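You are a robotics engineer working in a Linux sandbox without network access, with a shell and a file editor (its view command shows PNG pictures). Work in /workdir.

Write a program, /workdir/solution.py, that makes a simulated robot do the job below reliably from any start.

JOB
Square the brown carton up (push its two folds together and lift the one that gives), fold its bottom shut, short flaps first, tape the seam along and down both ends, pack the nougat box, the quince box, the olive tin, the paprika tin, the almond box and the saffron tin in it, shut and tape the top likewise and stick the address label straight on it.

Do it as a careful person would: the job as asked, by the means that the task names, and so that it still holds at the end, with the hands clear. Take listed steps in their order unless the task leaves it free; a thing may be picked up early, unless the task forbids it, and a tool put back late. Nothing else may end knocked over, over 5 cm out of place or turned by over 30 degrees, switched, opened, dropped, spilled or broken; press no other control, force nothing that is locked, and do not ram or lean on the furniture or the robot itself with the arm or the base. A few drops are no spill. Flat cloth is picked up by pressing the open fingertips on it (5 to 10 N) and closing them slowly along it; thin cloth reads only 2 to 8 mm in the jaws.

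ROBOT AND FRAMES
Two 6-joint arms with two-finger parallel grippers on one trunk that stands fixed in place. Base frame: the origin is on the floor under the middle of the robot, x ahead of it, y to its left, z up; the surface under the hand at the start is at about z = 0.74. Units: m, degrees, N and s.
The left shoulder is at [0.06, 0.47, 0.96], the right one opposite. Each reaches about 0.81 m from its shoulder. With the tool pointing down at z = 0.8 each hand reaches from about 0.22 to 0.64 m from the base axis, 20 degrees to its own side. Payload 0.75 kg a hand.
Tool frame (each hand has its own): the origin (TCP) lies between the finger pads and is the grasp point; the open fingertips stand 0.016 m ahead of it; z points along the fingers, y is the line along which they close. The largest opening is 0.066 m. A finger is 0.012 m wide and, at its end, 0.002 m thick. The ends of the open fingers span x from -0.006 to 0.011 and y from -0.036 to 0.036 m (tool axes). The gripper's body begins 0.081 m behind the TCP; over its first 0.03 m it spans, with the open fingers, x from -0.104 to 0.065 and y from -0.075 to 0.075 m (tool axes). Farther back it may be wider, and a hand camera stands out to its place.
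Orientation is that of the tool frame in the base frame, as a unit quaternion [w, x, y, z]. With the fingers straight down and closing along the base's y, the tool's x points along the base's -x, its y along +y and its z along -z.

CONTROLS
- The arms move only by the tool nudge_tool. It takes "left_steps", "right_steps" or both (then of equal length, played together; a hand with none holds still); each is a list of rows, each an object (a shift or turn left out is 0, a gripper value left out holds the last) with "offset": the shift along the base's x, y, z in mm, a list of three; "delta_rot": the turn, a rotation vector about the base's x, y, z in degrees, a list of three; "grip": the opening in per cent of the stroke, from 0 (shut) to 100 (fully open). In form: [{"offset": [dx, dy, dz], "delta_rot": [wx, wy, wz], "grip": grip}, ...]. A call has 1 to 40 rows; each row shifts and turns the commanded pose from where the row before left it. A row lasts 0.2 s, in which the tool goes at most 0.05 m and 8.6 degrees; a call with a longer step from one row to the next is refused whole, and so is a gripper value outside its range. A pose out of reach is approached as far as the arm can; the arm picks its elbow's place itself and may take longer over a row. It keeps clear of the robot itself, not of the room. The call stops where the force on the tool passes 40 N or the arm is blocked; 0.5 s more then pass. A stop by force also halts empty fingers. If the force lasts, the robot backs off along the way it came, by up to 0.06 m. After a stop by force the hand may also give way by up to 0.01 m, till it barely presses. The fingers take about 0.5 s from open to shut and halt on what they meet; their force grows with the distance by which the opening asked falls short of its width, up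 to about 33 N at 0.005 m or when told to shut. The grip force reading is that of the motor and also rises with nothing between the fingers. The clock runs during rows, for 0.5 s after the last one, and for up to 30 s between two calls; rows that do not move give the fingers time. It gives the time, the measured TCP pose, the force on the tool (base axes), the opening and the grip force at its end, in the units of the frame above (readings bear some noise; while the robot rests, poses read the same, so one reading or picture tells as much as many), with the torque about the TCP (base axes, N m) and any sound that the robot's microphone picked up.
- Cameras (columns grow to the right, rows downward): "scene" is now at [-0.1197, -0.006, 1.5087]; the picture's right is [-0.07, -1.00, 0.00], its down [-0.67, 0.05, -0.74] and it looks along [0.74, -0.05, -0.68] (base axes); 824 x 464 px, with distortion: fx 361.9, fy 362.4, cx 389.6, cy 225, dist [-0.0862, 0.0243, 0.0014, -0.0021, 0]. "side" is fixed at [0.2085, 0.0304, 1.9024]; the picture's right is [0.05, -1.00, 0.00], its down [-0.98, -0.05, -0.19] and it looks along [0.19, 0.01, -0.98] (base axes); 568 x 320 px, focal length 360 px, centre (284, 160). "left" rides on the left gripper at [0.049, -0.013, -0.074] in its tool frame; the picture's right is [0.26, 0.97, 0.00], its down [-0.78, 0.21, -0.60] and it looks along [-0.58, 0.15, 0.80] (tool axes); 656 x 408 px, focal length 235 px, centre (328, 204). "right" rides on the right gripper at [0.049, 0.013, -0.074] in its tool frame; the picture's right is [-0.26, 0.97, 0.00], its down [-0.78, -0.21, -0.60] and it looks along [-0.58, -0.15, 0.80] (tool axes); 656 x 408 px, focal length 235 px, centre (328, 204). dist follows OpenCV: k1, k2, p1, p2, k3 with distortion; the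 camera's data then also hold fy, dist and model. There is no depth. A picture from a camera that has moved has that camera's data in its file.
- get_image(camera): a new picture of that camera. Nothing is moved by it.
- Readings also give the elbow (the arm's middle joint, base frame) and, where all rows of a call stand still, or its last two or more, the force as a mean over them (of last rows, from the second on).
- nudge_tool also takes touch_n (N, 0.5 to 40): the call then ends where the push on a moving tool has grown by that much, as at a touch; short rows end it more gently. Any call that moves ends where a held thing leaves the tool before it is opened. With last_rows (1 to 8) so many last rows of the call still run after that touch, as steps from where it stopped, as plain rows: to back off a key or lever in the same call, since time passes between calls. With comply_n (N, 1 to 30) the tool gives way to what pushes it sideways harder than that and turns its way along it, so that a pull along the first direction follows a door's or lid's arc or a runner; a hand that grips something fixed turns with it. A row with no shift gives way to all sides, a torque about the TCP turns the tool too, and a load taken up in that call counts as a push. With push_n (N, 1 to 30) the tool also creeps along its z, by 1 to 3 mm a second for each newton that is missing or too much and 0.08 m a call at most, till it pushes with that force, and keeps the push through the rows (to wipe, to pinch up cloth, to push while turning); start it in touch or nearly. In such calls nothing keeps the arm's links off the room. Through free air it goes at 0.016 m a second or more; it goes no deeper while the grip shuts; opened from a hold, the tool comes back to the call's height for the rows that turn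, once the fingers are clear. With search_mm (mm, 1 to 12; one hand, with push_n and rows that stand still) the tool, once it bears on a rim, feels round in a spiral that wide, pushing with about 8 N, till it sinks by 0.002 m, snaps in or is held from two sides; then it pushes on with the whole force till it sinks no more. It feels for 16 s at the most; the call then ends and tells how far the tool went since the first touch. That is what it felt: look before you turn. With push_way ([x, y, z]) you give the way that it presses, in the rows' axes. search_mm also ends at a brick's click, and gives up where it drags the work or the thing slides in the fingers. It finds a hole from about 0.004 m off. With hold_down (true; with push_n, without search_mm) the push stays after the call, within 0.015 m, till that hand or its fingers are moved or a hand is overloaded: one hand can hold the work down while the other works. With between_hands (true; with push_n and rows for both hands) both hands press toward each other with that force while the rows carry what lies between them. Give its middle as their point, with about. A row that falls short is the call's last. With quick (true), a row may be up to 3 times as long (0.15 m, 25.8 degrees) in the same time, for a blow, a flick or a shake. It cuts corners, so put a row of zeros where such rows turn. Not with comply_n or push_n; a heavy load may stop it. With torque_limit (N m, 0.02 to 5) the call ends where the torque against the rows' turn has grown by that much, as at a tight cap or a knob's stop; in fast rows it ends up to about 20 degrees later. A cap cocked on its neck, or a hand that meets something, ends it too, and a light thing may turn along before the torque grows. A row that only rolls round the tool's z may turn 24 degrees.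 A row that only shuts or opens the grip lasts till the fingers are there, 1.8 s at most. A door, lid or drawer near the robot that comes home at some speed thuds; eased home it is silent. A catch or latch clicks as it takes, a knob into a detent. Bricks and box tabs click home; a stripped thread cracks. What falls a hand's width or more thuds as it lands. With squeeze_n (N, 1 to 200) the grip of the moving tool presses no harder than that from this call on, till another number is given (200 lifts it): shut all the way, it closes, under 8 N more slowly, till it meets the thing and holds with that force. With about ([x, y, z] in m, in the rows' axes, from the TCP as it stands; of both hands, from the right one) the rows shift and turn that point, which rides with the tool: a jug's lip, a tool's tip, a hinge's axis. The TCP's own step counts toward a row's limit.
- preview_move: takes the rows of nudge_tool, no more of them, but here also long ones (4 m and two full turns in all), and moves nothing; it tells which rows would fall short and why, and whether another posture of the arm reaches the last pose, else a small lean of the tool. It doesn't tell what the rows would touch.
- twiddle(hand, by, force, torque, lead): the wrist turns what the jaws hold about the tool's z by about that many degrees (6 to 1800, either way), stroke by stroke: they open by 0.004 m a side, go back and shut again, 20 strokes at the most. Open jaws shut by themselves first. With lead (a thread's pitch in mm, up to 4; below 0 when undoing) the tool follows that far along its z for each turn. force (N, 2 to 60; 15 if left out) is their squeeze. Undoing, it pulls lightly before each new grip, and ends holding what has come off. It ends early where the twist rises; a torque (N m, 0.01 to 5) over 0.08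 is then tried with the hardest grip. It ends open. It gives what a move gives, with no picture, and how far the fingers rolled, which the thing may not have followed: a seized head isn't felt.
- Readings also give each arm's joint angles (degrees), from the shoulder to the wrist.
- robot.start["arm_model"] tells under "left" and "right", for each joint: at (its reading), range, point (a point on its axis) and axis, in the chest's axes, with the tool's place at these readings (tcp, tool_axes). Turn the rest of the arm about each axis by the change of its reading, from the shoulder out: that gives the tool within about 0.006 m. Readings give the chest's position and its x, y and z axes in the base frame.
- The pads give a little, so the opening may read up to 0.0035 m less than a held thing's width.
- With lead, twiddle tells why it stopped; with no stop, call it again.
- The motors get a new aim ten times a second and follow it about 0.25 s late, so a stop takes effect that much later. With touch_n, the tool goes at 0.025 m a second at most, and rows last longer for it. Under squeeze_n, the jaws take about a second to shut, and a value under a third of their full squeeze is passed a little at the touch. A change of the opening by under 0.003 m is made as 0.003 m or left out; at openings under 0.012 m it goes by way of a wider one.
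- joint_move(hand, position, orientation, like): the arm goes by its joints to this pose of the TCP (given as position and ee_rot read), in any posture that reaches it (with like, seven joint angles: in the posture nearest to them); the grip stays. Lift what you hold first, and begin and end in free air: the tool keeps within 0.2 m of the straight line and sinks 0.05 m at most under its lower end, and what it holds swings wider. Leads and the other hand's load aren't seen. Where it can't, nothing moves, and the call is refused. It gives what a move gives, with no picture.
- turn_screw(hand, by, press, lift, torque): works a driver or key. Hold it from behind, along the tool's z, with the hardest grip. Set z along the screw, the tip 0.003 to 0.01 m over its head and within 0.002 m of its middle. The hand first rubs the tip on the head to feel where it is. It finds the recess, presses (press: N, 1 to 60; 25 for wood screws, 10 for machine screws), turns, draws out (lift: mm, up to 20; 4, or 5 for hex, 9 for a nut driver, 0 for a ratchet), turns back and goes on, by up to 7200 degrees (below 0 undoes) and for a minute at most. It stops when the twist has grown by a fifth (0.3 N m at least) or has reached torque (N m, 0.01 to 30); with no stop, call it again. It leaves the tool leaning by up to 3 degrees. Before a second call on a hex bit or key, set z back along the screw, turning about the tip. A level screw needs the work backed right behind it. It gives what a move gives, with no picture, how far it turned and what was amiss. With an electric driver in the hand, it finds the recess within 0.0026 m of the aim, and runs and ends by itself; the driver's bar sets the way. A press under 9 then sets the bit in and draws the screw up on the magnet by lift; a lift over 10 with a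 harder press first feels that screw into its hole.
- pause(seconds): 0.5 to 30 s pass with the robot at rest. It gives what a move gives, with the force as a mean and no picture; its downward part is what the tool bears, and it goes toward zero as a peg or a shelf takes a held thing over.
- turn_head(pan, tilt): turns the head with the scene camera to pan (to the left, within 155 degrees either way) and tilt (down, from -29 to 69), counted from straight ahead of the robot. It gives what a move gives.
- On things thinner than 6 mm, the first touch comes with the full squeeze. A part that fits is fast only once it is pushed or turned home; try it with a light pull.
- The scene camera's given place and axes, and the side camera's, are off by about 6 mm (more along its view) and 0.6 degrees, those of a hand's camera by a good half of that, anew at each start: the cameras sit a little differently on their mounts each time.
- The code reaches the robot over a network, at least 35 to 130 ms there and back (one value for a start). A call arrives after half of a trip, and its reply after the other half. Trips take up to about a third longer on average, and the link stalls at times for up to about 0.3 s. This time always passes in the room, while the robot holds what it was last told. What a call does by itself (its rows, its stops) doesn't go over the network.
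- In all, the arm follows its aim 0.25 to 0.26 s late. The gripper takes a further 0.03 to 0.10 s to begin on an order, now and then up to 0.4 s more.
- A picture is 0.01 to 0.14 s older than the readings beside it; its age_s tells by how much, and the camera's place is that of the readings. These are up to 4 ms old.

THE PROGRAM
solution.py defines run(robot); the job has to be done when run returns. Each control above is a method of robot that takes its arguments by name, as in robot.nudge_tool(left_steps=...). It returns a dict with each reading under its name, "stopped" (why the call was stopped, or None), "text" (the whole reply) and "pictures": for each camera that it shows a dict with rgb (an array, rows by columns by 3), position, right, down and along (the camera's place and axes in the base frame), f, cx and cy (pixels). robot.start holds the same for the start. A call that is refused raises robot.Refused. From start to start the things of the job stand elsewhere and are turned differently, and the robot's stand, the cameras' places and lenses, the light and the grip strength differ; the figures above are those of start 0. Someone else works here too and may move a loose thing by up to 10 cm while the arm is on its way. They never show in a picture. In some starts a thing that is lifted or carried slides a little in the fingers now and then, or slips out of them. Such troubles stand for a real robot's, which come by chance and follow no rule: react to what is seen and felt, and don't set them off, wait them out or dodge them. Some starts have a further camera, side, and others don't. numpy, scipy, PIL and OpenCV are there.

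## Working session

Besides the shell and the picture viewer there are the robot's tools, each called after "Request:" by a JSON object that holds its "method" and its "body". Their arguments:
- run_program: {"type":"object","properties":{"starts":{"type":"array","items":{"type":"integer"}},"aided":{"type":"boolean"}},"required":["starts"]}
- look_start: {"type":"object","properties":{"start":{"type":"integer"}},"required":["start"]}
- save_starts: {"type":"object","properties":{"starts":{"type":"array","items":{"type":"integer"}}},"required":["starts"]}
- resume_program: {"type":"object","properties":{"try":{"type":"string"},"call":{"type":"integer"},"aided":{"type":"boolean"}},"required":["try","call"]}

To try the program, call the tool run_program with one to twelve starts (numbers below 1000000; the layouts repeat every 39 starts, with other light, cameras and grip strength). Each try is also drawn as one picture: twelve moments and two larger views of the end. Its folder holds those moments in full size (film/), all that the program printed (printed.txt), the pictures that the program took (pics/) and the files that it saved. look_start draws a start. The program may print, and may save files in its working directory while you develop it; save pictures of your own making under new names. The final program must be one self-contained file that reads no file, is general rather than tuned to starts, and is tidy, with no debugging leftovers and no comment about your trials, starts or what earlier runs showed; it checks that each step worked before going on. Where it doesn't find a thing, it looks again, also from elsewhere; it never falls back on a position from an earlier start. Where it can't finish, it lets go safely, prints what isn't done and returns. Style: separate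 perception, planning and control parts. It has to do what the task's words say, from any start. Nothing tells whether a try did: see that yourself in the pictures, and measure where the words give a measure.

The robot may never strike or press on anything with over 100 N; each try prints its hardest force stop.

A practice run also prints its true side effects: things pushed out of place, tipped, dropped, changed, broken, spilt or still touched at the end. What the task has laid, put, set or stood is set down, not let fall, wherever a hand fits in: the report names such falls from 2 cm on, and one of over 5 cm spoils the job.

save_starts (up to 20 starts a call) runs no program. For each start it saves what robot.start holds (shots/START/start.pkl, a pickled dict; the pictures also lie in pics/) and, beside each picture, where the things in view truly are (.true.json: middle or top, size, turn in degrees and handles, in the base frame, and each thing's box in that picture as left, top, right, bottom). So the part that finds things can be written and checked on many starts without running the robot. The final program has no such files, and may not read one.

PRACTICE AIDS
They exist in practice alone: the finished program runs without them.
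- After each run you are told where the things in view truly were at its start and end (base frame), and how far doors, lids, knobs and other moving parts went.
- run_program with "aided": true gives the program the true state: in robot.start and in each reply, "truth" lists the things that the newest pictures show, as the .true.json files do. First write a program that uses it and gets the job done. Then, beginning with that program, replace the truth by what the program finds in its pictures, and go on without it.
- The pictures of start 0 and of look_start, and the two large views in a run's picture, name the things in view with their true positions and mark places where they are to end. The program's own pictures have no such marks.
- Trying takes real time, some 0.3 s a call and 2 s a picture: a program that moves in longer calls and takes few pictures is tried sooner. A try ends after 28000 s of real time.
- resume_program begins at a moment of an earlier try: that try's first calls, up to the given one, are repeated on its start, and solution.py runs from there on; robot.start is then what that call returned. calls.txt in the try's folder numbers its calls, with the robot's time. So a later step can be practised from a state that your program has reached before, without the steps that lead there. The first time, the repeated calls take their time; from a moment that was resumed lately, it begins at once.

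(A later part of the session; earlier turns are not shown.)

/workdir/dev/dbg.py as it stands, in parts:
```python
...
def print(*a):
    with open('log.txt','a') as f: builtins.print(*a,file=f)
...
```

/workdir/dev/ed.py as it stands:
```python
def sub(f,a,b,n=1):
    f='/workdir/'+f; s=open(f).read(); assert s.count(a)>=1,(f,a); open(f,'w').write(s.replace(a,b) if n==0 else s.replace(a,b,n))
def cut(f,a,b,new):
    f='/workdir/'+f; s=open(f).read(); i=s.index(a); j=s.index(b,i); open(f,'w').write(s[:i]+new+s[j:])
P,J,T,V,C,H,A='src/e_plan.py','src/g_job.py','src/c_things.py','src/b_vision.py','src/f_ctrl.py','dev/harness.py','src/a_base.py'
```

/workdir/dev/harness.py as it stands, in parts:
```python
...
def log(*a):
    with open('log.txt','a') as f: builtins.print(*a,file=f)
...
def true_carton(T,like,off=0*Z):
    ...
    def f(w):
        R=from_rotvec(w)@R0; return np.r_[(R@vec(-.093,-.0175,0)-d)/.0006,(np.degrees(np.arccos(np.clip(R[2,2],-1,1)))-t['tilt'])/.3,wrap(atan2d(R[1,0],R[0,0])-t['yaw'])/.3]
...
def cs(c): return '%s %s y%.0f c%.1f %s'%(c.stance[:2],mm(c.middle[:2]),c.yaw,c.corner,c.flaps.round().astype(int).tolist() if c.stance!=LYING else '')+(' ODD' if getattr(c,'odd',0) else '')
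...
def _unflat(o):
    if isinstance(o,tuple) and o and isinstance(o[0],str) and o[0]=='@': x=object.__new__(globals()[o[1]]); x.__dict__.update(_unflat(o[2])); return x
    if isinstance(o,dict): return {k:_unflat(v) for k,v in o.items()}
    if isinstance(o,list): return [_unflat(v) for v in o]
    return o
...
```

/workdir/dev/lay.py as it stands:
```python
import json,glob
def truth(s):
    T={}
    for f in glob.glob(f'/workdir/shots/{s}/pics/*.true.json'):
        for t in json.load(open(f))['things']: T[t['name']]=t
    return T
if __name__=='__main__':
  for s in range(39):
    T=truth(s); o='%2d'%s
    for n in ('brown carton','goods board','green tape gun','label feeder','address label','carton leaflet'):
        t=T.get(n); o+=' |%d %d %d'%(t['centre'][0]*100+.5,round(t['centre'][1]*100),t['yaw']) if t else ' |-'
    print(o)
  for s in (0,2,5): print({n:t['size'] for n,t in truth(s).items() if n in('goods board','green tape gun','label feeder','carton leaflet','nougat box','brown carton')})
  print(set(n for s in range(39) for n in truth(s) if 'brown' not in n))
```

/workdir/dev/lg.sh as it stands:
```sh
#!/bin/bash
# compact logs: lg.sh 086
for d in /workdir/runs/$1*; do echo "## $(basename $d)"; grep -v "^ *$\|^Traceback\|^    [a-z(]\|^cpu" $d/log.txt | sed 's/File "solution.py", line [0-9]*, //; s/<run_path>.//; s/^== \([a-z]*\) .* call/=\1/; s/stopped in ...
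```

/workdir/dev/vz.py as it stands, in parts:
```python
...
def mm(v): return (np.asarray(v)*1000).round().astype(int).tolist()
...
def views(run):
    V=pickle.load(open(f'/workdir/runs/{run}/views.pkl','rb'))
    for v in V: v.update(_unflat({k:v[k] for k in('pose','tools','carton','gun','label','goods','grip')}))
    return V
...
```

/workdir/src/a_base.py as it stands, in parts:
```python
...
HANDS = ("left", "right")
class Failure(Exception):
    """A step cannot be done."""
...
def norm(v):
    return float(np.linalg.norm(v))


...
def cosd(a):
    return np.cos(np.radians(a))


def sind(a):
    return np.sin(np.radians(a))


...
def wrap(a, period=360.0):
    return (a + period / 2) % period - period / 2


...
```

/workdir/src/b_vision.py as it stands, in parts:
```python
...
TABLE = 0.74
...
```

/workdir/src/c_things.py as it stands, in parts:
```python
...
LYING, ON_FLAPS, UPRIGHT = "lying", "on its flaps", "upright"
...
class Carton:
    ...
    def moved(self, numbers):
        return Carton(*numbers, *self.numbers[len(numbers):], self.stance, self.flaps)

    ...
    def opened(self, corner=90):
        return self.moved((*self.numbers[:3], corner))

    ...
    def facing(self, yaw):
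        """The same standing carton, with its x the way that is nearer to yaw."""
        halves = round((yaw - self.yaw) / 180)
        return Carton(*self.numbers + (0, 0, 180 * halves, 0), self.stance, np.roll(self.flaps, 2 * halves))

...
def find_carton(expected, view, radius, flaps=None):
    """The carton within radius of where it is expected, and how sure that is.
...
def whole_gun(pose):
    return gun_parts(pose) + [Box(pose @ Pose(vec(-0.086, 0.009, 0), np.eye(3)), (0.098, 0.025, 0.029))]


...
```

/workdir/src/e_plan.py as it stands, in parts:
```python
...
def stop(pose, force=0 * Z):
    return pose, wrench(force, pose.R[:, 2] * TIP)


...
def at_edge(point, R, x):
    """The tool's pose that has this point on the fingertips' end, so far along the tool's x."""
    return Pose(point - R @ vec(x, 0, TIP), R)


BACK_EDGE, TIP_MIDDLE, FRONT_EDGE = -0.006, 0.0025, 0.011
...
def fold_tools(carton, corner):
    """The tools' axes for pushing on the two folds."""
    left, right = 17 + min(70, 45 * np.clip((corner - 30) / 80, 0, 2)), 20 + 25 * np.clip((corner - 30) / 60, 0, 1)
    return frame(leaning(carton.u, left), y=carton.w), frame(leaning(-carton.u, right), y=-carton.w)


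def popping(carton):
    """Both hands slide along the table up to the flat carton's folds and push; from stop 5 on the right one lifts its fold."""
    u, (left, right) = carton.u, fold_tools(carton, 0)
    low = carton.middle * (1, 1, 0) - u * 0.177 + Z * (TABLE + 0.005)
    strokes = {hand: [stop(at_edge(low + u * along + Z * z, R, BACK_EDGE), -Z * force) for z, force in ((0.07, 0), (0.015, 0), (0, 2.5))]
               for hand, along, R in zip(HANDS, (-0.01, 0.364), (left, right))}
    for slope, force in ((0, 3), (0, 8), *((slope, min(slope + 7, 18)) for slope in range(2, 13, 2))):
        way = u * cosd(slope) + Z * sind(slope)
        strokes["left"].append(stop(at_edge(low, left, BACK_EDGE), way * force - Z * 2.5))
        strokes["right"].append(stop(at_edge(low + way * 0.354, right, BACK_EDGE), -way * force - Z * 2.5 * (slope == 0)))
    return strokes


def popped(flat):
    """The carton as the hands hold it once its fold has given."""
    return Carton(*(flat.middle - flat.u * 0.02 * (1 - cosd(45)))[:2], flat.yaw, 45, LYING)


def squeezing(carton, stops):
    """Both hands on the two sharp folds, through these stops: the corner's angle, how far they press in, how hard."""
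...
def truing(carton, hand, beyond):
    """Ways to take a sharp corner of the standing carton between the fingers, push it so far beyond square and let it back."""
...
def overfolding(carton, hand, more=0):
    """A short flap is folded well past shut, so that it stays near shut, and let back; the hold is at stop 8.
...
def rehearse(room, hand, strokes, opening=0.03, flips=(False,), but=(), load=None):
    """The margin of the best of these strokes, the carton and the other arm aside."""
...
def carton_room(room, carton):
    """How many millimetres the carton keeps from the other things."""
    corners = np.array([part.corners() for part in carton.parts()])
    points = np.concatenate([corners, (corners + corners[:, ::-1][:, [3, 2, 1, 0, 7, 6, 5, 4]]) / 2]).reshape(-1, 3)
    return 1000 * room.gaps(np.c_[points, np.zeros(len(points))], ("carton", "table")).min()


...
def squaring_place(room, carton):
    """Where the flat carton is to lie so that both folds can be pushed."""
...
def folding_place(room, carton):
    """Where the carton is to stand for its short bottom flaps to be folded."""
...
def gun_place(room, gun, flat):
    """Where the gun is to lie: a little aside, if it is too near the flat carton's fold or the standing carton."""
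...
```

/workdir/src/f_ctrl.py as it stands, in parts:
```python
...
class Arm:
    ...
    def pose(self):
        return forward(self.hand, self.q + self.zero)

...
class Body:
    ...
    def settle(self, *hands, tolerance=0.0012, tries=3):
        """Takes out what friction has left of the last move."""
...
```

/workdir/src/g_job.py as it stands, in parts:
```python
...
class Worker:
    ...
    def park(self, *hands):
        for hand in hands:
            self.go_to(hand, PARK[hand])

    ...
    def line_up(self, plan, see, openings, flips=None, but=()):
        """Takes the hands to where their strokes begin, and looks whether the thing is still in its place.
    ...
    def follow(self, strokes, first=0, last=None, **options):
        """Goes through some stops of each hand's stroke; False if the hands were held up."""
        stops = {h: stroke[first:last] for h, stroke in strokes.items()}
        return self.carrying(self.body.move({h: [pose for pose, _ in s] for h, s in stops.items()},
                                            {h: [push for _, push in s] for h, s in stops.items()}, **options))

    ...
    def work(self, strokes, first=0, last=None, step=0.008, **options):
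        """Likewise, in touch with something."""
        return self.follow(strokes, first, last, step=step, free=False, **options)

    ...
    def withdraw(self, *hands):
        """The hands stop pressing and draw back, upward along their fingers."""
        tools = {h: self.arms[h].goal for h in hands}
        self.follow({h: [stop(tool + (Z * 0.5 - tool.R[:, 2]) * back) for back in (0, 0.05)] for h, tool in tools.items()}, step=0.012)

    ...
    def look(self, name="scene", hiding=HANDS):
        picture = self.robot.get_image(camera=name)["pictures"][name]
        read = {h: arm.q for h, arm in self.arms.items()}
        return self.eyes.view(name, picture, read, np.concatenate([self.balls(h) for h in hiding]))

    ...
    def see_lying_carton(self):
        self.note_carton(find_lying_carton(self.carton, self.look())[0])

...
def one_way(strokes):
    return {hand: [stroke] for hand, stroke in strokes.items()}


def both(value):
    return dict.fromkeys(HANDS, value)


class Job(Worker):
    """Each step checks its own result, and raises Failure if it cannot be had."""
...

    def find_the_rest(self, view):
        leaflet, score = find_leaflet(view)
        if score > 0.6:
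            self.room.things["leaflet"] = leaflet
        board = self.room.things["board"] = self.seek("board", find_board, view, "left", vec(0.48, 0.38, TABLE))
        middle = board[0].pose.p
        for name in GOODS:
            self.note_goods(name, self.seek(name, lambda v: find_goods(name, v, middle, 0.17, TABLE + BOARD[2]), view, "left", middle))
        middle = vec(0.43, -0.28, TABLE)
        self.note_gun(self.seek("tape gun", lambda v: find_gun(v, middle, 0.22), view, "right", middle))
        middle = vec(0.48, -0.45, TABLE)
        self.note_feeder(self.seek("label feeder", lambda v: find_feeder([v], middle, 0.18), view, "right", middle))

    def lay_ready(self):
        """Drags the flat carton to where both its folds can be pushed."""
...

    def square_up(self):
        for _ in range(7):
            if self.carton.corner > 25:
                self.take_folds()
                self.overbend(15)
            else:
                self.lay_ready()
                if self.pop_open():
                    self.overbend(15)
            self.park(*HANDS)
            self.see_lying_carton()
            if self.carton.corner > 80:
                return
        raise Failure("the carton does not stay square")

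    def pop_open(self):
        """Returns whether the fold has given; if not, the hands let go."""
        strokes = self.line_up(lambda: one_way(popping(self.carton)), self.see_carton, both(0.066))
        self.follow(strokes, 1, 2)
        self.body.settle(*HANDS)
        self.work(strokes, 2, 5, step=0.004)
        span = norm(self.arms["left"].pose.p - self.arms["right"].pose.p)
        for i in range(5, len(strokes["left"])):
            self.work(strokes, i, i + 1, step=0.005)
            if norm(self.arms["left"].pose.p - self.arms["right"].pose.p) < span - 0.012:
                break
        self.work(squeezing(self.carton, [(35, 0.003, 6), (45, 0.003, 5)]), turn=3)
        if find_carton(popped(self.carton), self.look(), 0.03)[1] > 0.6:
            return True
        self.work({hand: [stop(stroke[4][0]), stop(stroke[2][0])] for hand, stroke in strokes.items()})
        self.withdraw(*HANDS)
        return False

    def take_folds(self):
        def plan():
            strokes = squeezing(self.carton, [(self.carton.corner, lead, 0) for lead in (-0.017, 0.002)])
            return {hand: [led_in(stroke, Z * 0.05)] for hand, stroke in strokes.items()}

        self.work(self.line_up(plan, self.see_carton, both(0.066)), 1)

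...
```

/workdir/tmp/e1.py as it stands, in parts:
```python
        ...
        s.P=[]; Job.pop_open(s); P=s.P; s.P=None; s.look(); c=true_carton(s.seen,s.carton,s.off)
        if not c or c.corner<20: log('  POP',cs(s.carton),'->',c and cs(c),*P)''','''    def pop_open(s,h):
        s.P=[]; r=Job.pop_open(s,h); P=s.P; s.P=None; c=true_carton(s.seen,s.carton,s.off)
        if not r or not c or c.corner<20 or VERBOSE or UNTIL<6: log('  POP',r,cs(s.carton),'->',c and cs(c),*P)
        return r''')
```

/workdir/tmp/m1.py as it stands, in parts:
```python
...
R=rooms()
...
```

```bash
cd /workdir && export PYTHONPATH=dev:tmp:$PYTHONPATH OMP_NUM_THREADS=1 && python - <<'E'
from ed import *
cut(P,'def popping(','def popped(','''def popping(carton, higher=0):
    """Both hands come down beside the flat carton's folds and push at the creases; from stop 5 on the right one lifts its fold."""
    u, (left, right) = carton.u, fold_tools(carton, 0)
    low = carton.middle * (1, 1, 0) - u * 0.177 + Z * (TABLE + 0.0055)
    strokes = {"left": [stop(at_edge(low - u * 0.01 + Z * z, left, BACK_EDGE)) for z in (0.07, 0.015, 0)],
               "right": [stop(at_edge(low + u * 0.364 + Z * (z + 0.003 + higher), right, BACK_EDGE)) for z in (0.07, 0.015, 0)]}
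    for slope, force in ((0.5, 0), (0.5, 6), *((slope, slope + 6) for slope in range(2, 13, 2))):
        way = u * cosd(slope) + Z * sind(slope)
        strokes["left"].append(stop(at_edge(low, left, BACK_EDGE), way * force))
        strokes["right"].append(stop(at_edge(low + Z * higher + way * 0.354, right, BACK_EDGE), -way * force))
    return strokes


''')
cut(J,'    def square_up(','    def take_folds(','''    def square_up(self):
        higher = 0
        for _ in range(8):
            if self.carton.corner > 25:
                self.take_folds()
                self.overbend(15)
            else:
                self.lay_ready()
                higher += self.pop_open(higher)
            self.park(*HANDS)
            self.see_lying_carton()
            if self.carton.corner > 80:
                return
        raise Failure("the carton does not stay square")

    def pop_open(self, higher):
        """Opens the flat carton; if its fold does not give, returns how much higher the right hand is to meet it next time."""
        strokes = self.line_up(lambda: one_way(popping(self.carton, higher)), self.see_carton, both(0.066))
        self.follow(strokes, 1, 2)
        self.body.settle(*HANDS)
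        self.follow(strokes, 2, 3)
        self.work(strokes, 3, 4, step=0.005)
        self.work(strokes, 4, 5, step=0.005)
        span = norm(self.arms["left"].pose.p - self.arms["right"].pose.p)
        for i in range(5, len(strokes["left"])):
            self.work(strokes, i, i + 1, step=0.005)
            given = norm(self.arms["left"].pose.p - self.arms["right"].pose.p) < span - 0.008
            if given:
                break
        self.work(squeezing(self.carton, [(35, 0.003, 6), (45, 0.003, 5)]), turn=3)
        if find_carton(popped(self.carton), self.look(), 0.03)[1] > 0.6:
            self.overbend(15)
            return 0
        self.work({hand: stroke[4:2:-1] for hand, stroke in strokes.items()})
        self.withdraw(*HANDS)
        return -0.0015 if given else 0.0015

''')
cut(H,'    def pop_open(','    def find_the_rest(','''    def pop_open(s,h):
        s.P=[]; r=Job.pop_open(s,h)
        if r: c=true_carton(s.seen,s.carton,s.off); log("  POP FAILED",h,r,cs(s.carton),'->',c and cs(c),*s.P)
        s.P=None; return r
    def overbend(s,t):
        if getattr(s,'P',None): c=true_carton(s.seen,s.carton,s.off); log("  POP",c and round(c.corner),*s.P[:-1])
        s.P=None; Job.overbend(s,t)
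''')
E
dev/lg.sh 107_start161 200 | grep -v POP; dev/lg.sh 107_start152 200 | grep -v POP;  dev/lg.sh 107_start237 200 | grep -v POP; sed -n 232,400p src/e_plan.py
```

```text
## 107_start161
=finding 0 t0 
flat ly [420, -54] y-107 c2.1  true ly [420, -51] y-106 c2.0  zero [-0.1 -0.2 -0.1  1.2 -0.4 -1.4] [-2.3 -0.3 -0.3  4.3  2.8  2.4]
=squaring 47 t101 
  lying 71 ? ly [391, -69] y-105 c1.9 
  lying 94 ? ly [388, -62] y-108 c1.8 
  lying 125 ly [404, -28] y-106 c90.6  d [0, 1] -0.4 -0.3
=standing 125 t271 =folding 134 t291 
  !168 t375 send  20 (right hand): the arm was blocked (hand on something outs  [-0.4, -0.2, 2.6] [-0.8, -2.2, -1.5]
  which 172 on [365, -76] y37 c87.2 [87, 0, 78, 0] !!VISION on [363, -75] y36 c87.4 [87, 35, 82, 1]
  shut_long_flaps 173 on [365, -76] y37 c87.2 [87, 35, 78, 0] !!VISION on [363, -75] y36 c87.9 [87, 14, 81, 1]
  span_long_flaps 242 on [307, 6] y56 c87.2 [89, 63, 92, -5] !!VISION on [348, -28] y48 c90.7 [90, 90, 90, 90]
  which 246 on [306, 6] y56 c87.2 [89, 0, 87, 0] !!VISION on [305, 7] y56 c88.0 [87, 35, 87, -2]
  in bring_to
  in shift
  in line_up
  in approach
Failure: the left hand has no room to work

## 107_start152
=finding 0 t0 
flat ly [379, 147] y-77 c2.1  true ly [381, 144] y-76 c2.0  zero [ 0.6  0.  -0.2 -2.2  1.1 -2.3] [-1.1 -0.4 -0.3  4.   1.  -1.3]
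=squaring 75 t143 
  lying 106 ly [382, 88] y-98 c2.0  d [1, 0] -0.1 -0.3
  lying 128 ly [378, 86] y-99 c2.0  d [0, 0] -0.3 -0.1
  lying 158 ly [387, 111] y-99 c92.0  d [0, 0] 0.2 -0.3
=standing 158 t316 =folding 167 t337 
  in fold_short_flaps
  in true_up
                           both((False, True)))
  in line_up
  in approach
Failure: the right hand has no room to work

## 107_start237
=finding 0 t0 
flat ly [323, -80] y-118 c2.0  true ly [314, -80] y-118 c2.0  zero [-1.  -0.4  0.   2.2 -1.6 -2.2] [ 0.3  0.1 -0.3 -0.5 -2.2  1.5]
=squaring 47 t108 
  lying 70 ? ly [412, -42] y-90 c2.3 
  lying 94 ? ly [422, -29] y-88 c2.3 
  lying 124 ly [423, -66] y-93 c43.9  ODD !!VISION ly [420, -60] y-88 c92.1 
=standing 124 t270 =folding 133 t292 =taping 285 t612 
   far 9:1.6 14:2.4 15:3.0 w21.8
  taped False lid 0.31 near 0.07 far 0.00
  tape 358 on [348, -57] y32 c87.9 [90, 89, 90, 90] !!VISION on [345, -58] y31 c89.3 [90, 67, 90, 62]
  line_up 361 on [348, -58] y32 c87.9 [90, 90, 90, 90] !!VISION on [345, -58] y31 c89.5 [90, 67, 90, 62]
   far 9:2.6 14:4.3 w22.0
  taped True lid 0.30 near 0.11 far 0.26
=turning 439 t851 =packing 465 t929 
  nougat box 488 !!VISION [3, 11, 0] 0 tilt 0
  dropped 492 nougat box True [100, 42, 24] [578, 390, 762] true ([579, 390, 762], 0)
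=folding 585 t1157 
  raise_long_flaps 613 up [384, -40] y34 c92.2 [84, 7, 84, 8] d [-2, -1] -0.3 0.4
  which 634 up [384, -47] y35 c91.3 [83, 0, 87, 41] !!VISION up [383, -48] y34 c92.1 [83, 36, 82, 38]
=taping 652 t1321 
   far 9:4.2 w21.8
  taped True lid 0.32 near 0.12 far 0.17
=sticking 713 t1421 == end call 748 t1482 
    strokes = []
    for skew, side, roll in itertools.product((0, 20, -20), [s for s in (LEFT, RIGHT) if carton.flaps[s] < 15], (1, -1)):
        poses = [c.flap(side, c.flaps[side]).pose @ Pose(Z * 0.021, frame(leaning(X, skew), y=roll * Y))
                 for c in (part_way(carton, goal, part) for part in np.linspace(0, 1, 9))]
        before, after = (pose - pose.R[:, 2] * 0.045 for pose in (poses[0], poses[-1]))
        strokes.append([stop(p) for p in [before, poses[0], *(p + Z * 0.002 for p in poses), after]])
    return strokes


def short_side(carton, hand):
    """The short flap that lies toward this hand's side."""
    return FAR if (carton.u[1] > 0) == (hand == "left") else NEAR


def clasping(carton, goal, hand):
    """Ways to take a corner of the carton between the open fingers and, with the other hand, slide it to the goal."""
    side, strokes = 1 if hand == "left" else -1, []
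    squeeze = 6 * (carton.stance == UPRIGHT)
    for slant, tilt in itertools.product((35, 25, 50), (65, 52)):
        corner = X * LENGTH / 2 + heading(carton.corner) * WIDTH / 2 + (0.004, 0.004, 0)
        between = (corner - vec(cosd(slant), sind(slant), 0) * 0.024) * side + Z * 0.028
        local = at_edge(between, frame(leaning(-heading(90 - slant) * side, tilt), x=-Z), BACK_EDGE)
        places = [part_way(carton, goal, part).pose for part in np.linspace(0, 1, 5)]
        before, after = ([stop(place @ (local + heading(45) * side * back + Z * up)) for back, up in
                          ((0.05, 0.03), (0.02, 0.003), (0.002, 0))] for place in (places[0], places[-1]))
        strokes.append(before + [stop(place @ local, -place.R @ unit(corner) * side * squeeze) for place in places] + after[::-1])
    return strokes


SQUARE = 90.6  # folding the flaps takes a little off the corner's angle


def truing(carton, hand, beyond):
    """Ways to take a sharp corner of the standing carton between the fingers, push it so far beyond square and let it back."""
    sharp = 1 if carton.corner < SQUARE else -1
    out = unit(carton.pose.R @ (X * LENGTH + heading(carton.corner) * WIDTH * sharp))
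    out = out * np.sign(out[1]) * (1 if hand == "left" else -1)
    near, far = (norm(X * LENGTH + heading(angle) * WIDTH) / 2 + 0.005 - 0.023 / np.tan(np.radians(angle / 2))
                 for angle in (90 + (carton.corner - 90) * sharp, 90 + (SQUARE - 90) * sharp + beyond))
    return [[stop(at_edge(carton.middle + out * reach + Z * up, frame(leaning(-out, tilt), x=-Z), BACK_EDGE))
             for reach, up in ((near + 0.045, 0.04), (near + 0.015, 0.022), (far, 0.02), (near + 0.005, 0.02), (near + 0.045, 0.04))]
            for tilt in (70, 60, 52)]


SHORT_CREASE, LONG_CREASE = 0.0028, 0.0058  # N m per degree
SHUT_ENOUGH = 82  # the long flaps jam on the edges of a short one that stands higher
RAISED = 55  # a splayed flap that is folded in so far stays about upright


def folding(carton, side, stops, axes, way=1, pressing=True):
    """Fingertips that fold a flap in (or out, with way -1) through these stops of angle and radius.

    axes gives the tool's axes from the angle and the point of touch.
    """
    hinge, stroke = carton.hinge(side), []
    ahead, stiffness = -way * hinge.R[:, 1], (LONG_CREASE if side % 2 else SHORT_CREASE) * pressing
    spring = 48 if carton.stance == UPRIGHT and side % 2 and way > 0 else 24  # a flap that was splayed springs back farther
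    for angle, radius in stops:
        along, face = Z * cosd(angle) + ahead * sind(angle), Z * sind(angle) - ahead * cosd(angle)
        point = hinge.p + Z * 0.001 + along * radius
        R = axes(angle, point)
        lean = atan2d(R[:, 2] @ ahead, -R[2, 2])
        if angle < -lean:  # then the flap's edge rides on the side of the fingers
            point, face = point + (along + R[:, 2]) * (0.07 - radius), -Z * sind(lean) - ahead * cosd(lean)
        thickness = 0.0015 + 0.0085 * abs(face @ R[:, 0]) + 0.002 * abs(face @ R[:, 1])
        moment = stiffness * np.clip(angle - way * carton.flaps[side], 0, 0.22 * max(angle, 0) + spring)
        stroke.append(stop(at_edge(point + face * thickness, R, TIP_MIDDLE), -face * moment / radius))
    return stroke


def led_in(stroke, *offsets):
    """The stroke, after stops at these offsets from its first."""
    return [stop(stroke[0][0] + offset) for offset in offsets] + stroke


def overfolding(carton, hand, more=0):
    """A short flap is folded well past shut, so that it stays near shut, and let back; the hold is at stop 8.

    One that is shut enough is pressed too, less deeply, which holds the carton against the other hand.
    """
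    side = short_side(carton, hand)
    out, more = carton.hinge(side).R[:, 1], more if carton.flaps[side] <= SHUT_ENOUGH else -10
    if carton.stance == ON_FLAPS:
        deepest, radii = 141 + more, (0.052, 0.05, 0.045, 0.035, 0.026, 0.024, 0.024 - 0.0002 * max(more, 0))

        def axes(angle, point):
            return frame(within_reach(hand, point, leaning(-out, np.interp(angle, (0, 100), (20, 5)))), x=-out)
    else:
        deepest, radii = 137 + more, (0.055, 0.055, 0.055, 0.048, 0.04, 0.04, 0.042)

        def axes(angle, point):
            if side == FAR:
                return frame(within_reach(hand, point, leaning(-carton.w, 20)), x=carton.w)
            return frame(within_reach(hand, point, leaning(-out, 22)), x=-out)

    first = min(carton.flaps[side], 85)
    angles = np.clip((first, 20, 45, 65, 90, 110, deepest), [first] + [100 if first > 50 else first] * 6, deepest)
    stops = [(a, np.interp(a, (0, 20, 45, 65, 90, 110, deepest), radii)) for a in angles]
    back = folding(carton, side, [(a, radii[4]) for a in (110, 80, 60)], axes, pressing=False)
    clear = (out * cosd(first) + Z * sind(first)) * 0.018
    return led_in(folding(carton, side, stops, axes), clear + Z * 0.04, clear) + back + [stop(back[-1][0] + Z * 0.07)]


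def splaying(carton, hand):
    """A long flap is bent outward, out of the way, and let back; the hold is at stop 10."""
    side = LEFT if hand == "left" else RIGHT
    out = carton.hinge(side).R[:, 1]

    def axes(angle, point):
        return frame(within_reach(hand, point, leaning(-out, 25)), x=carton.w)

    first = min(-carton.flaps[side], 60)
    stroke = folding(carton, side, [(a, 0.052) for a in np.linspace(first, 120, 9)], axes, -1)
    back = folding(carton, side, [(a, 0.052) for a in (105, 85, 65)], axes, -1, False)
    clear = (Z * sind(first) - out * cosd(first)) * 0.014
    return led_in(stroke, clear + Z * 0.04, clear) + back + [stop(back[-1][0] + Z * 0.06)]


def closing(carton, hand, last=90):
    """Ways to fold a long flap in; if it is not to be shut, the hand lets it back after stop -4."""
    side, strokes = LEFT if hand == "left" else RIGHT, []
    out, first = carton.hinge(side).R[:, 1], carton.flaps[side] - 2
    for skew in (0, 12, 25):
        R = frame(leaning(-out * cosd(skew) + carton.u * sind(skew), 45), x=-Z)
        stroke = folding(carton, side, [(a, 0.052) for a in np.linspace(first, last, 12)], lambda angle, point: R)
        if last < 90:
            stroke += folding(carton, side, [(last - a, 0.052) for a in (40, 80)], lambda angle, point: R, pressing=False)
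            stroke.append(stop(stroke[-1][0] + out * 0.02 - R[:, 2] * 0.04))
        clear = out * 0.02 + Z * 0.015 * (first > 20)
        back = clear - R[:, 2] * 0.035
        strokes.append(led_in(stroke, back + Z * 0.03, back, clear))
    return strokes


def on_lid(carton, back, aside, skew, tilt):
    """The left tool's pose with its fingertips on the shut flaps, so far toward the near end and to the left."""
    R = frame(leaning(carton.u * sind(skew) - carton.w * cosd(skew), tilt), x=-Z)
    return at_edge(carton.top - carton.u * back + carton.w * aside, R, FRONT_EDGE)


def flap_arc(carton, angle):
    """From a place on the shut left flap to where that is with the flap at this angle."""
    return 0.0526 * (carton.w * (1 - sind(angle)) + Z * cosd(angle))


def sprung_back(carton):
    """A long flap that was folded shut stands no farther open than this."""
    return 35 if carton.stance == ON_FLAPS else 15


def spanning(carton):
    """The left hand folds its flap shut again and holds both down, a finger on each."""
    pose, first = on_lid(carton, 0.064, 0, 35, 42), sprung_back(carton)
    force = 18 if carton.stance == ON_FLAPS else 22
    return ([stop(pose + flap_arc(carton, first) + Z * 0.02), stop(pose + flap_arc(carton, first + 3))]
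            + [stop(pose + flap_arc(carton, a), -(Z * sind(a) + carton.w * cosd(a)) * (a - first - 10) / 7.5)
               for a in np.linspace(first + 15, 90, 5)]
            + [stop(pose, -Z * (force - 3)), stop(pose, carton.u * 3 - Z * force)])


def pinning(carton):
    """The left hand holds the carton down beside the tape's way."""
    pose = on_lid(carton, 0.04, 0.053, 25, 45)
    return [stop(pose + Z * 0.012), stop(pose + Z * 0.004), stop(pose, -Z * 3), stop(pose, -Z * 15)]


def turning_over(carton, goal):
    """The open left hand rolls the carton about the shut right one, which is its other pivot."""
    start, end = carton.middle + Z * 0.002, goal.middle - Z * 0.006
```

```bash
cd /workdir && export PYTHONPATH=dev:tmp:$PYTHONPATH OMP_NUM_THREADS=1 && sed -n '160,172p' runs/107_start161/calls.txt | cut -c1-250; cat tmp/u3.py; python - <<'E'
from vz import *
for run,lo,hi in (('107_start161',134,250),('107_start237',133,286)):
    print(run)
    for v in views(run):
        if lo<=v['n']<=hi:
            w=unflat(v['carton']) if 'unflat' in globals() else _unflat(v['carton']); t=true_carton({k:x for k,x in v['T'].items()},w,v['off'])
            print(v['n'],'/'.join(b[:12] for b in v['by'][:4] if b not in('see_carton','look')),t and cs(t)[3:])
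E
```

```text
160 357.7 s get_image
161 362.1 s nudge_tool
162 367.1 s nudge_tool
163 367.2 s get_image
164 368.6 s nudge_tool
165 369.4 s nudge_tool
166 370.2 s nudge_tool
167 371.1 s nudge_tool
168 375.6 s nudge_tool
169 377.6 s nudge_tool
170 382.2 s nudge_tool
171 386.8 s nudge_tool
172 386.9 s get_image
from vz import *
import sys
ims=[];N=[]
for v in views(sys.argv[1]):
    if not eval(sys.argv[2],{'n':v['n'],'by':v['by'],'name':v['name']}): continue
    w=mkview(v); w.clear[:]=1; c=v['carton']; p=w.project(c.top); r=110 if v['name']=='scene' else 200
    g=v['T'].get('green tape gun'); g=g and true_gun(g,v['off'])
    print(v['n'],v['name'],v['by'][0],g and g.p[2]>.79 and gs(g,c)+' | est '+gs(v['tools']['right']@v['grip'].inverse(),c))
    ims.append(draw(w,[],np.r_[p-(r,r),p+(r,r*.9)] if v['name']=='scene' else (100,0,556,408),size=(330,315))); N.append(v['n'])
montage(ims,min(4,len(ims)),names=N)
107_start161Traceback (most recent call last):
  File "<stdin>", line 6, in <module>
NameError: name '_unflat' is not defined
```

```bash
cd /workdir && export PYTHONPATH=dev:tmp:$PYTHONPATH OMP_NUM_THREADS=1 && cat > tmp/h1.py <<'E'
from vz import *
import sys
run,lo,hi=sys.argv[1],int(sys.argv[2]),int(sys.argv[3])
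for v in views(run):
    if lo<=v['n']<=hi and v['name']=='scene':
        t=true_carton(v['T'],v['carton'],v['off'])
        print(v['n'],'/'.join(b[:14] for b in v['by'][:4] if b not in('see_carton','look')),t and cs(t)[3:])
E
python tmp/h1.py 107_start161 134 250; echo; python tmp/h1.py 107_start237 133 286
```

```text
134 see_which/see_which/stand_up/run [391, -3] y-90 c89.3 [0, -1, 0, 1]
137 line_up/fold_short_fla [391, -3] y-90 c89.3 [0, 0, 0, 1]
149 see_which/see_which/fold_short_fla/shut_bottom [389, -6] y-90 c89.1 [78, 2, 87, 0]
150 fold_short_fla/shut_bottom [389, -6] y-90 c89.1 [78, 2, 87, -1]
152 line_up/shift [389, -6] y90 c89.1 [87, 1, 78, 0]
160 bring_to/shut_long_flap [352, -59] y34 c88.5 [88, -2, 78, 0]
163 line_up/fold_long_flap [352, -59] y33 c88.5 [87, -2, 78, 0]
172 see_which/see_which/shut_long_flap/shut_bottom [365, -76] y37 c87.2 [87, -4, 78, 0]
173 shut_long_flap/shut_bottom [365, -76] y37 c87.2 [87, 35, 78, 0]
175 line_up/shift [365, -76] y-143 c87.2 [78, 0, 88, 15]
183 bring_to/true_up [387, -3] y-89 c87.2 [78, 1, 88, 14]
188 line_up/true_up [387, -3] y-89 c87.2 [78, 0, 88, 14]
199 see_which/see_which/true_up/fold_short_fla [389, -4] y-85 c90.1 [78, 1, 87, 13]
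202 line_up/fold_short_fla [389, -4] y-85 c90.1 [78, 0, 87, 14]
214 see_which/see_which/fold_short_fla/ease_jam [387, -5] y-85 c90.1 [85, 1, 87, 12]
215 fold_short_fla/ease_jam [387, -5] y-85 c90.1 [85, 1, 87, 12]
217 line_up/shift [387, -5] y95 c90.1 [87, 14, 85, -1]
225 bring_to/shut_long_flap [356, -59] y33 c89.8 [87, 11, 85, -1]
228 line_up/fold_long_flap [356, -60] y33 c89.8 [87, 10, 85, -1]
242 span_long_flap/shut_long_flap [307, 6] y56 c87.2 [89, 63, 92, -5]
246 see_which/see_which/shut_long_flap/shut_bottom [306, 6] y56 c87.2 [89, 90, 90, 90]
247 shut_long_flap/shut_bottom [306, 6] y56 c87.2 [89, 35, 87, -2]

133 see_which/see_which/stand_up/run [393, -3] y-91 c89.6 [0, -1, 0, 0]
138 line_up/true_up [393, -3] y-91 c89.6 [0, 0, 0, 0]
149 see_which/see_which/true_up/fold_short_fla [396, -4] y-87 c92.5 [0, 1, 0, 0]
154 line_up/true_up [396, -4] y-87 c92.5 [0, 0, 0, 0]
165 see_which/see_which/true_up/fold_short_fla [396, -5] y-87 c87.3 [0, 1, 0, 1]
170 line_up/true_up [396, -5] y-87 c87.3 [0, 0, 0, 0]
181 see_which/see_which/true_up/fold_short_fla [398, -6] y-83 c89.8 [0, 1, 0, 1]
184 line_up/fold_short_fla [397, -6] y-83 c89.8 [0, 0, 0, 0]
196 see_which/see_which/fold_short_fla/shut_bottom [393, -2] y-83 c88.8 [86, 2, 78, 0]
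197 fold_short_fla/shut_bottom [393, -2] y-83 c88.8 [86, 2, 78, -1]
202 line_up/true_up [393, -2] y-83 c88.8 [86, 1, 78, 0]
213 see_which/see_which/true_up/fold_short_fla [394, -4] y-80 c92.0 [86, 3, 78, -2]
218 line_up/true_up [394, -4] y-80 c92.0 [86, 1, 78, 0]
229 see_which/see_which/true_up/fold_short_fla [395, -5] y-81 c87.2 [86, 3, 78, -2]
234 line_up/true_up [395, -5] y-81 c87.2 [86, 1, 78, 0]
245 see_which/see_which/true_up/fold_short_fla [395, -6] y-79 c89.9 [86, 3, 78, -2]
248 line_up/fold_short_fla [395, -6] y-79 c89.9 [86, 1, 78, 0]
260 see_which/see_which/fold_short_fla/shut_bottom [395, -6] y-79 c89.7 [86, 3, 85, -2]
261 fold_short_fla/shut_bottom [395, -6] y-79 c89.7 [86, 3, 85, -2]
263 line_up/shift [395, -6] y101 c89.7 [85, 0, 86, 1]
271 bring_to/shut_long_flap [351, -60] y33 c88.4 [87, -2, 86, 0]
274 line_up/fold_long_flap [351, -61] y33 c88.4 [85, -1, 86, 0]
285 span_long_flap/shut_long_flap [349, -59] y33 c87.9 [90, 90, 90, 90]
```

```bash
cd /workdir && export PYTHONPATH=dev:tmp:$PYTHONPATH OMP_NUM_THREADS=1 && cat > tmp/h2.py <<'E'
from vz import *
import sys,glob,os
for d in sorted(sum((glob.glob('runs/%s_*'%r) for r in sys.argv[1:]),[])):
    run=os.path.basename(d); V=views(run); out=[]
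    for i,v in enumerate(V[:-1]):
        if 'fold_short_flaps' in v['by'][:3] and 'line_up' not in v['by'] and 'see_which' not in v['by'] and 'true_up' not in v['by'] and 'bring_to' not in v['by']:
            t=true_carton(v['T'],v['carton'],v['off']); e=V[i+1]['carton'].facing(v['carton'].yaw)
            if t: out.append('%s c%.0f %d,%d(%d,%d)'%(t.stance[:1],t.corner,*t.flaps[[0,2]].round(),*e.flaps[[0,2]].round()))
    print(run[-3:],' | '.join(out))
E
python tmp/h2.py 104 106 107; python tmp/u3.py 107_start161 "n in (150,163,172,228,242,246)" >/dev/null
```

```text
114 o c91 84,83(85,88) | u c92 84,83(84,81) | u c92 84,83(84,81)
115 o c90 85,85(87,85)
116 o c90 83,85(87,88) | u c88 84,83(85,84)
117 o c92 78,80(77,87) | o c90 86,81(86,83)
118 o c90 84,86(86,90) | u c90 84,83(85,83)
119 o c89 85,87(88,88)
120 o c89 86,84(84,81) | o c89 86,84(86,83) | u c91 84,83(85,36) | u c91 84,83(85,84)
121 o c89 76,83(75,87) | o c89 87,83(85,85) | u c92 83,83(83,81) | u c92 83,83(83,81)
122 o c90 83,84(85,86) | u c90 83,82(71,79) | u c91 83,83(75,82)
123 o c89 87,85(89,85) | u c92 84,83(85,83)
124 o c89 86,84(88,87) | u c91 84,83(84,84)
125 o c89 85,83(87,87) | u c91 83,83(83,84)
126 
127 
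128 
129 
130 o c89 85,85(88,87) | u c91 84,83(85,81) | u c91 84,83(85,84)
132 
133 o c91 77,86(76,88) | o c91 85,86(84,87)
134 
135 
136 
137 o c91 86,86(88,90) | u c89 84,83(85,84)
152 
158 
161 o c89 78,87(83,88) | o c90 85,87(87,87)
170 
237 o c89 86,78(88,80) | o c90 86,85(87,87) | u c92 83,83(84,83)
```

View /workdir/tmp/a.png

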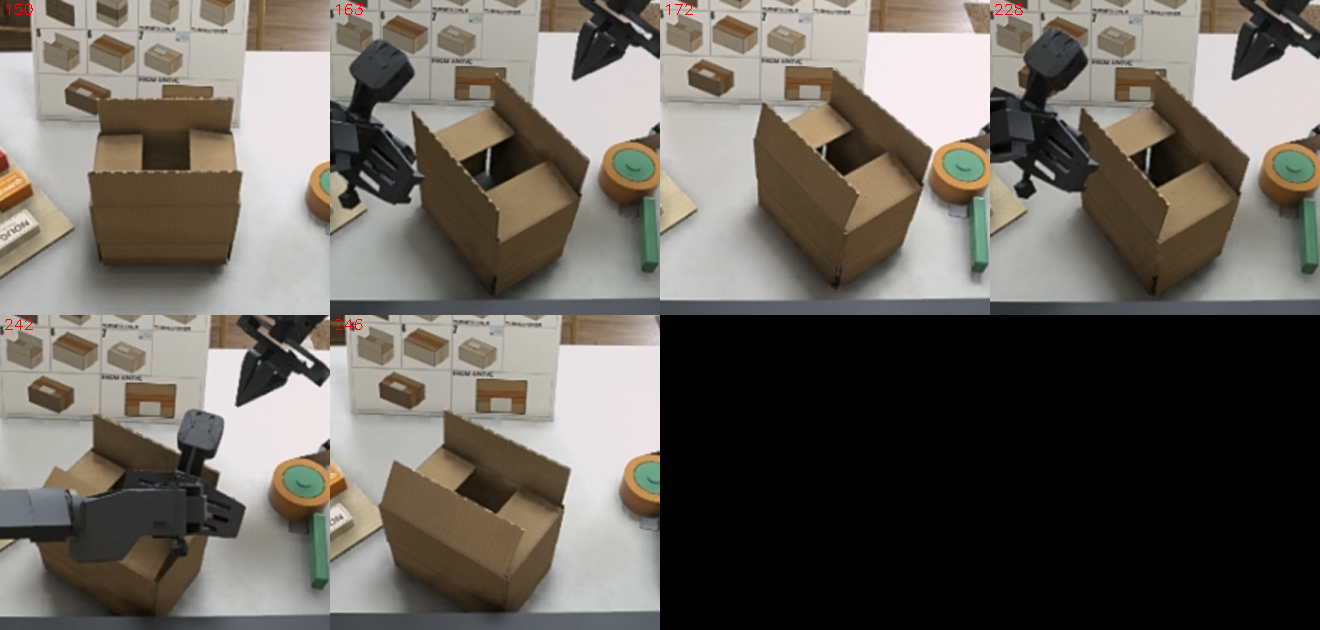

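```bash
cd /workdir && export PYTHONPATH=dev:tmp:$PYTHONPATH OMP_NUM_THREADS=1 && cat > tmp/h3.py <<'E'
from vz import *
import sys,glob,os
for d in sorted(sum((glob.glob('runs/%s_*'%r) for r in sys.argv[1:]),[])):
    run=os.path.basename(d); V=views(run); out=[]
    for i,v in enumerate(V[:-1]):
        if 'fold_long_flaps' in v['by'] and 'fold_long_flaps' not in V[i+1]['by'] and v['carton'].stance==ON_FLAPS:
            t=true_carton(v['T'],v['carton'],v['off']); n=V[i+1]; e=true_carton(n['T'],n['carton'],n['off']); b=true_carton(V[i-2]['T'],V[i-2]['carton'],v['off']) 
            sk=[round(np.degrees(np.arcsin(v['tools'][h].R[:,2]@t.u/sind(45)))) for h in HANDS] if t else 0
            if t and e: out.append('%s y%d sk%s c%s>%.1f>%.1f f%d,%d d%s %+d %s'%(mm(t.middle[:2]),t.yaw,sk,b and round(b.corner,1),t.corner,e.corner,*t.flaps[[0,2]],mm([(e.middle-t.middle)@t.u,(e.middle-t.middle)@t.w]),e.yaw-t.yaw,'' if 'span_long_flaps' in n['by'] and e.flaps[3]>60 else 'JAM'))
    if out: print(run[-3:],' | '.join(out))
E
ls -d runs/10[0-4]* | cut -c6-8 | uniq | tr '\n' ' '; python tmp/h3.py 100 101 102 103 104 107 2>&1 | tail -40; grep -n "class Carton" -A75 src/c_things.py
```

```text
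100 101 102 103 104 102 [358, -53] y32 sk[12, 0] c89.2>88.5>87.2 f85,85 d[0, 7] +1 JAM
103 [353, -65] y34 sk[11, 0] c90.6>90.3>89.6 f84,84 d[-1, -2] +0 JAM
104 [357, -57] y33 sk[11, 1] c89.3>89.2>89.9 f82,85 d[0, 1] +0 JAM
105 [352, -58] y31 sk[12, -1] c90.0>89.8>87.7 f77,85 d[13, -42] +22 JAM
106 [357, -61] y32 sk[13, 0] c88.8>88.8>89.4 f83,84 d[0, 0] +0 JAM
107 [350, -53] y32 sk[12, 0] c90.4>90.3>92.4 f78,84 d[-9, -6] +5 JAM
108 [353, -64] y33 sk[12, 0] c91.2>89.9>89.2 f83,84 d[1, 1] +1 JAM
110 [352, -63] y33 sk[12, 0] c91.1>90.2>90.4 f84,86 d[0, -2] +0 JAM
111 [354, -56] y32 sk[12, 0] c89.2>88.8>88.1 f84,84 d[-1, 4] +0 JAM
112 [357, -48] y34 sk[12, 0] c89.3>89.1>89.4 f83,77 d[-8, -58] +14 JAM
114 [386, -76] y27 sk[24, 1] c90.9>89.9>88.2 f84,83 d[-1, 5] +0  | [385, -72] y27 sk[12, 1] c88.1>88.1>88.1 f90,90 d[0, -1] +0  | [385, -73] y27 sk[12, 1] c88.1>88.1>88.1 f90,90 d[0, -1] +0 
115 [351, -60] y32 sk[12, 0] c90.2>89.5>88.0 f85,84 d[0, 2] +1  | [352, -60] y32 sk[12, 0] c88.8>88.8>89.0 f87,87 d[0, 2] +0 
116 [355, -66] y33 sk[12, 0] c89.6>89.1>89.2 f84,82 d[0, -6] +1  | [360, -62] y35 sk[11, 0] c92.1>92.1>92.0 f88,88 d[0, -3] +0  | [361, -62] y34 sk[11, 0] c92.1>92.1>92.0 f88,88 d[0, -4] +0 
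117 [368, -34] y27 sk[25, 1] c90.5>90.0>90.2 f80,85 d[-4, 87] +6 JAM | [372, -31] y27 sk[25, 0] c89.6>89.6>87.7 f86,86 d[-1, 2] +0 
118 [348, -62] y32 sk[12, 0] c90.0>89.7>89.6 f86,84 d[1, 1] +1  | [349, -58] y33 sk[11, 0] c91.1>91.1>90.6 f87,87 d[1, 0] +0 
119 [355, -61] y33 sk[12, 0] c89.4>89.5>88.8 f86,84 d[0, 0] +1 
120 [351, -58] y32 sk[12, 0] c89.3>89.2>88.8 f84,86 d[-1, 0] +1 
121 [389, -69] y27 sk[24, 0] c89.4>89.5>88.1 f86,86 d[-1, 2] +0 
122 [354, -66] y34 sk[11, 1] c90.4>89.9>89.9 f83,83 d[0, -1] +0 
123 [361, -61] y32 sk[12, 0] c89.3>89.2>87.9 f84,87 d[0, 3] +0 
124 [354, -64] y33 sk[11, 0] c88.9>89.1>88.7 f83,85 d[-1, 2] +1 
125 [355, -64] y33 sk[11, 1] c89.3>88.9>89.2 f82,84 d[0, 5] +0 
130 [357, -60] y33 sk[12, 1] c89.2>89.2>89.0 f84,84 d[0, 2] +0 
133 [356, -45] y33 sk[12, 0] c91.0>90.7>89.8 f86,85 d[-1, -1] +1 
137 [355, -63] y33 sk[11, 0] c90.6>89.9>89.0 f85,85 d[0, 6] +0 
161 [352, -59] y33 sk[12, 0] c89.1>88.5>87.2 f86,78 d[2, -21] +3 JAM | [356, -60] y33 sk[12, 0] c90.1>89.8>87.2 f86,85 d[-5, 82] +22 JAM
237 [351, -61] y32 sk[12, 0] c89.7>88.4>87.9 f85,85 d[-1, 2] +0  | [348, -58] y31 sk[12, 0] c87.9>87.9>87.8 f90,90 d[0, -2] +0 
20:class Carton:
21-    """The carton as a tube: x along its long walls, z toward the end that is being worked on.
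22-
23-    corner is the angle between the walls; flaps tells how far those of that end are folded in.
24-    """
25-
26-    def __init__(self, x, y, yaw, corner, stance, flaps=(0, 0, 0, 0)):
27-        self.numbers, self.stance, self.flaps = vec(x, y, yaw, corner), stance, np.array(flaps, float)
28-        self.yaw, self.corner, self.u = yaw, corner, heading(yaw)
29-        self.w = cross(Z, self.u)
30-        if stance == LYING:
31-            self.pose = Pose(vec(x, y, TABLE + CARD + WIDTH / 2 * sind(corner)), frame(-self.w, x=self.u))
32-        else:
33-            self.pose = Pose(vec(x, y, TABLE + HEIGHT / 2 + (FLAP if stance == ON_FLAPS else CARD / 2)), rot_z(yaw))
34-        self.middle = self.pose.p
35-        self.top = self.middle + Z * (HEIGHT + CARD) / 2
36-
37-    def moved(self, numbers):
38-        return Carton(*numbers, *self.numbers[len(numbers):], self.stance, self.flaps)
39-
40-    def gap(self, other):
41-        """How far the other is from it, a turn counting by the way of its corners."""
42-        return norm(other.numbers[:2] - self.numbers[:2]) + 0.002 * abs(other.yaw - self.yaw)
43-
44-    def opened(self, corner=90):
45-        return self.moved((*self.numbers[:3], corner))
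46-
47-    def with_flaps(self, angles):
48-        return Carton(*self.numbers, self.stance, [angles.get(side, old) for side, old in enumerate(self.flaps)])
49-
50-    def facing(self, yaw):
51-        """The same standing carton, with its x the way that is nearer to yaw."""
52-        halves = round((yaw - self.yaw) / 180)
53-        return Carton(*self.numbers + (0, 0, 180 * halves, 0), self.stance, np.roll(self.flaps, 2 * halves))
54-
55-    def wall(self, side):
56-        """The middle of a wall, with its y outward."""
57-        slant = heading(self.corner)
58-        centre, along = (slant * WIDTH / 2, X) if side % 2 else (X * LENGTH / 2, -slant)
59-        sign = 1 if side < 2 else -1
60-        out = cross(Z, along)
61-        return self.pose @ Pose(sign * (centre + out * CARD / 2), np.column_stack([sign * along, sign * out, Z]))
62-
63-    def hinge(self, side, end=1):
64-        """The middle of a flap's crease, with its y outward and its z along the unfolded flap."""
65-        return self.wall(side) @ Pose(Z * end * (HEIGHT / 2 - (0 if side % 2 else CARD)), np.diag([end, 1.0, end]))
66-
67-    def flap(self, side, angle, end=1):
68-        pose = self.hinge(side, end) @ Pose(np.zeros(3), rot_x(angle)) @ Pose(Z * (FLAP + 0.001) / 2, np.eye(3))
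69-        return Box(pose, ((LENGTH if side % 2 else WIDTH) / 2 - 0.0025, CARD / 2, (FLAP - 0.001) / 2))
70-
71-    def parts(self):
72-        """The four flaps of the working end, the walls, and the other flaps."""
73-        return ([self.flap(side, self.flaps[side]) for side in range(4)]
74-                + [Box(self.wall(side), ((LENGTH if side % 2 else WIDTH) / 2, CARD / 2, HEIGHT / 2)) for side in range(4)]
75-                + ([self.flap(side, 90, -1) for side in (LEFT, RIGHT)] if self.stance == UPRIGHT else
76-                   [self.flap(side, 0, -1) for side in range(4)]))
77-
78-    def model(self, numbers):
79-        return self.moved(numbers).parts()
80-
81-
82-def find_flat_carton(view):
83-    """The flat carton anywhere before the robot, and how sure that is."""
84-    flat = Carton(0.42, 0.05, 0, 2, LYING)
85-    rough, _ = match(view, brown(view), flat.model, flat.middle, 0.25, range(-180, 0, 6), 0.006)
86-    place, backing = fit(flat.model, rough, (0.02, 0.02, 6), [view], brown, (8, 5, 3))
87-    return flat.moved(place), backing
88-
89-
90-def by_its_creases(flat, views):
91-    """The flat carton turned so that its x points to the fold that gives, as the slots of its upper side tell."""
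92-    def darkness(carton, view):
93-        uv = view.project(carton.pose @ np.array([(-0.035 + dx, 0.004, z) for dx in (-0.012, -0.002, 0, 0.002, 0.012)
94-                                                  for z in (-0.1, -0.085, -0.07, 0.07, 0.085, 0.1)])).reshape(5, -1, 2)
95-        shade = sample(view.rgb.mean(2), uv)
```

```bash
cd /workdir && export PYTHONPATH=dev:tmp:$PYTHONPATH OMP_NUM_THREADS=1 && sed -n 228,234p src/e_plan.py; cat tmp/m1.py; cat > tmp/n1.py <<'E'
from m1 import *
import time
def one(k):
    room,c,g=R[k]; c=c.moved((*c.numbers[:2], wrap(c.yaw + 90) - 90)); h=gun_place(room,g,c); room.gun_home=h
    room.things['gun']=whole_gun(h); ly=squaring_place(room,c).opened(); t=time.process_time(); f=folding_place(room,ly); t=time.process_time()-t
    m=[round(rehearse(room,hh,truing(f.opened(co),hh,4.5),0.046,(False,True),('table',))) for co in (87,93) for hh in HANDS]
    m2=[round(rehearse(room,hh,[overfolding(f,hh)[::4]])) for hh in HANDS]+[round(carton_room(room,f))]
    return min(m+m2)<8 and '%s %s t%.1f true %s fold %s'%(k,cs(f)[3:-20],t,m,m2)
if __name__=='__main__':
    for o in Pool().map(one,sorted(R)): o and print(o)
E
time python tmp/n1.py
```

```text
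def shifting(carton, goal):
    """Ways to pinch a raised long flap and slide the carton by it."""
    strokes = []
    for skew, side, roll in itertools.product((0, 20, -20), [s for s in (LEFT, RIGHT) if carton.flaps[s] < 15], (1, -1)):
        poses = [c.flap(side, c.flaps[side]).pose @ Pose(Z * 0.021, frame(leaning(X, skew), y=roll * Y))
from vz import *
from multiprocessing import Pool
R=rooms()
def marg(room,carton,c):
    o=[carton_room(room,c)]
    pop, squeeze = popping(c), squeezing(c, [(a, 0, 0) for a in (45, 90, 135)])
    for hand in HANDS:
        o.append(rehearse(room, hand, [pop[hand][1:4] + squeeze[hand]], 0.066, but=("table",)))
    o.append(4 + rehearse(room, "right", [stroke[:3] for stroke in standing_up(c.opened(), c.opened())]))
    return np.round(o).astype(int).tolist()
def one(k):
    room,c,g=R[k]; c=c.moved((*c.numbers[:2], wrap(c.yaw + 90) - 90)); goal=squaring_place(room,c)
    return '%s %s %s -> %s %s'%(k,cs(c)[3:-6],round(carton_room(room,c)),cs(goal)[3:-6],marg(room,c,goal))
if __name__=='__main__':
    for o in Pool().map(one,sorted(R)): print(o)
real	0m49.294s
user	1m24.896s
sys	0m0.098s
```

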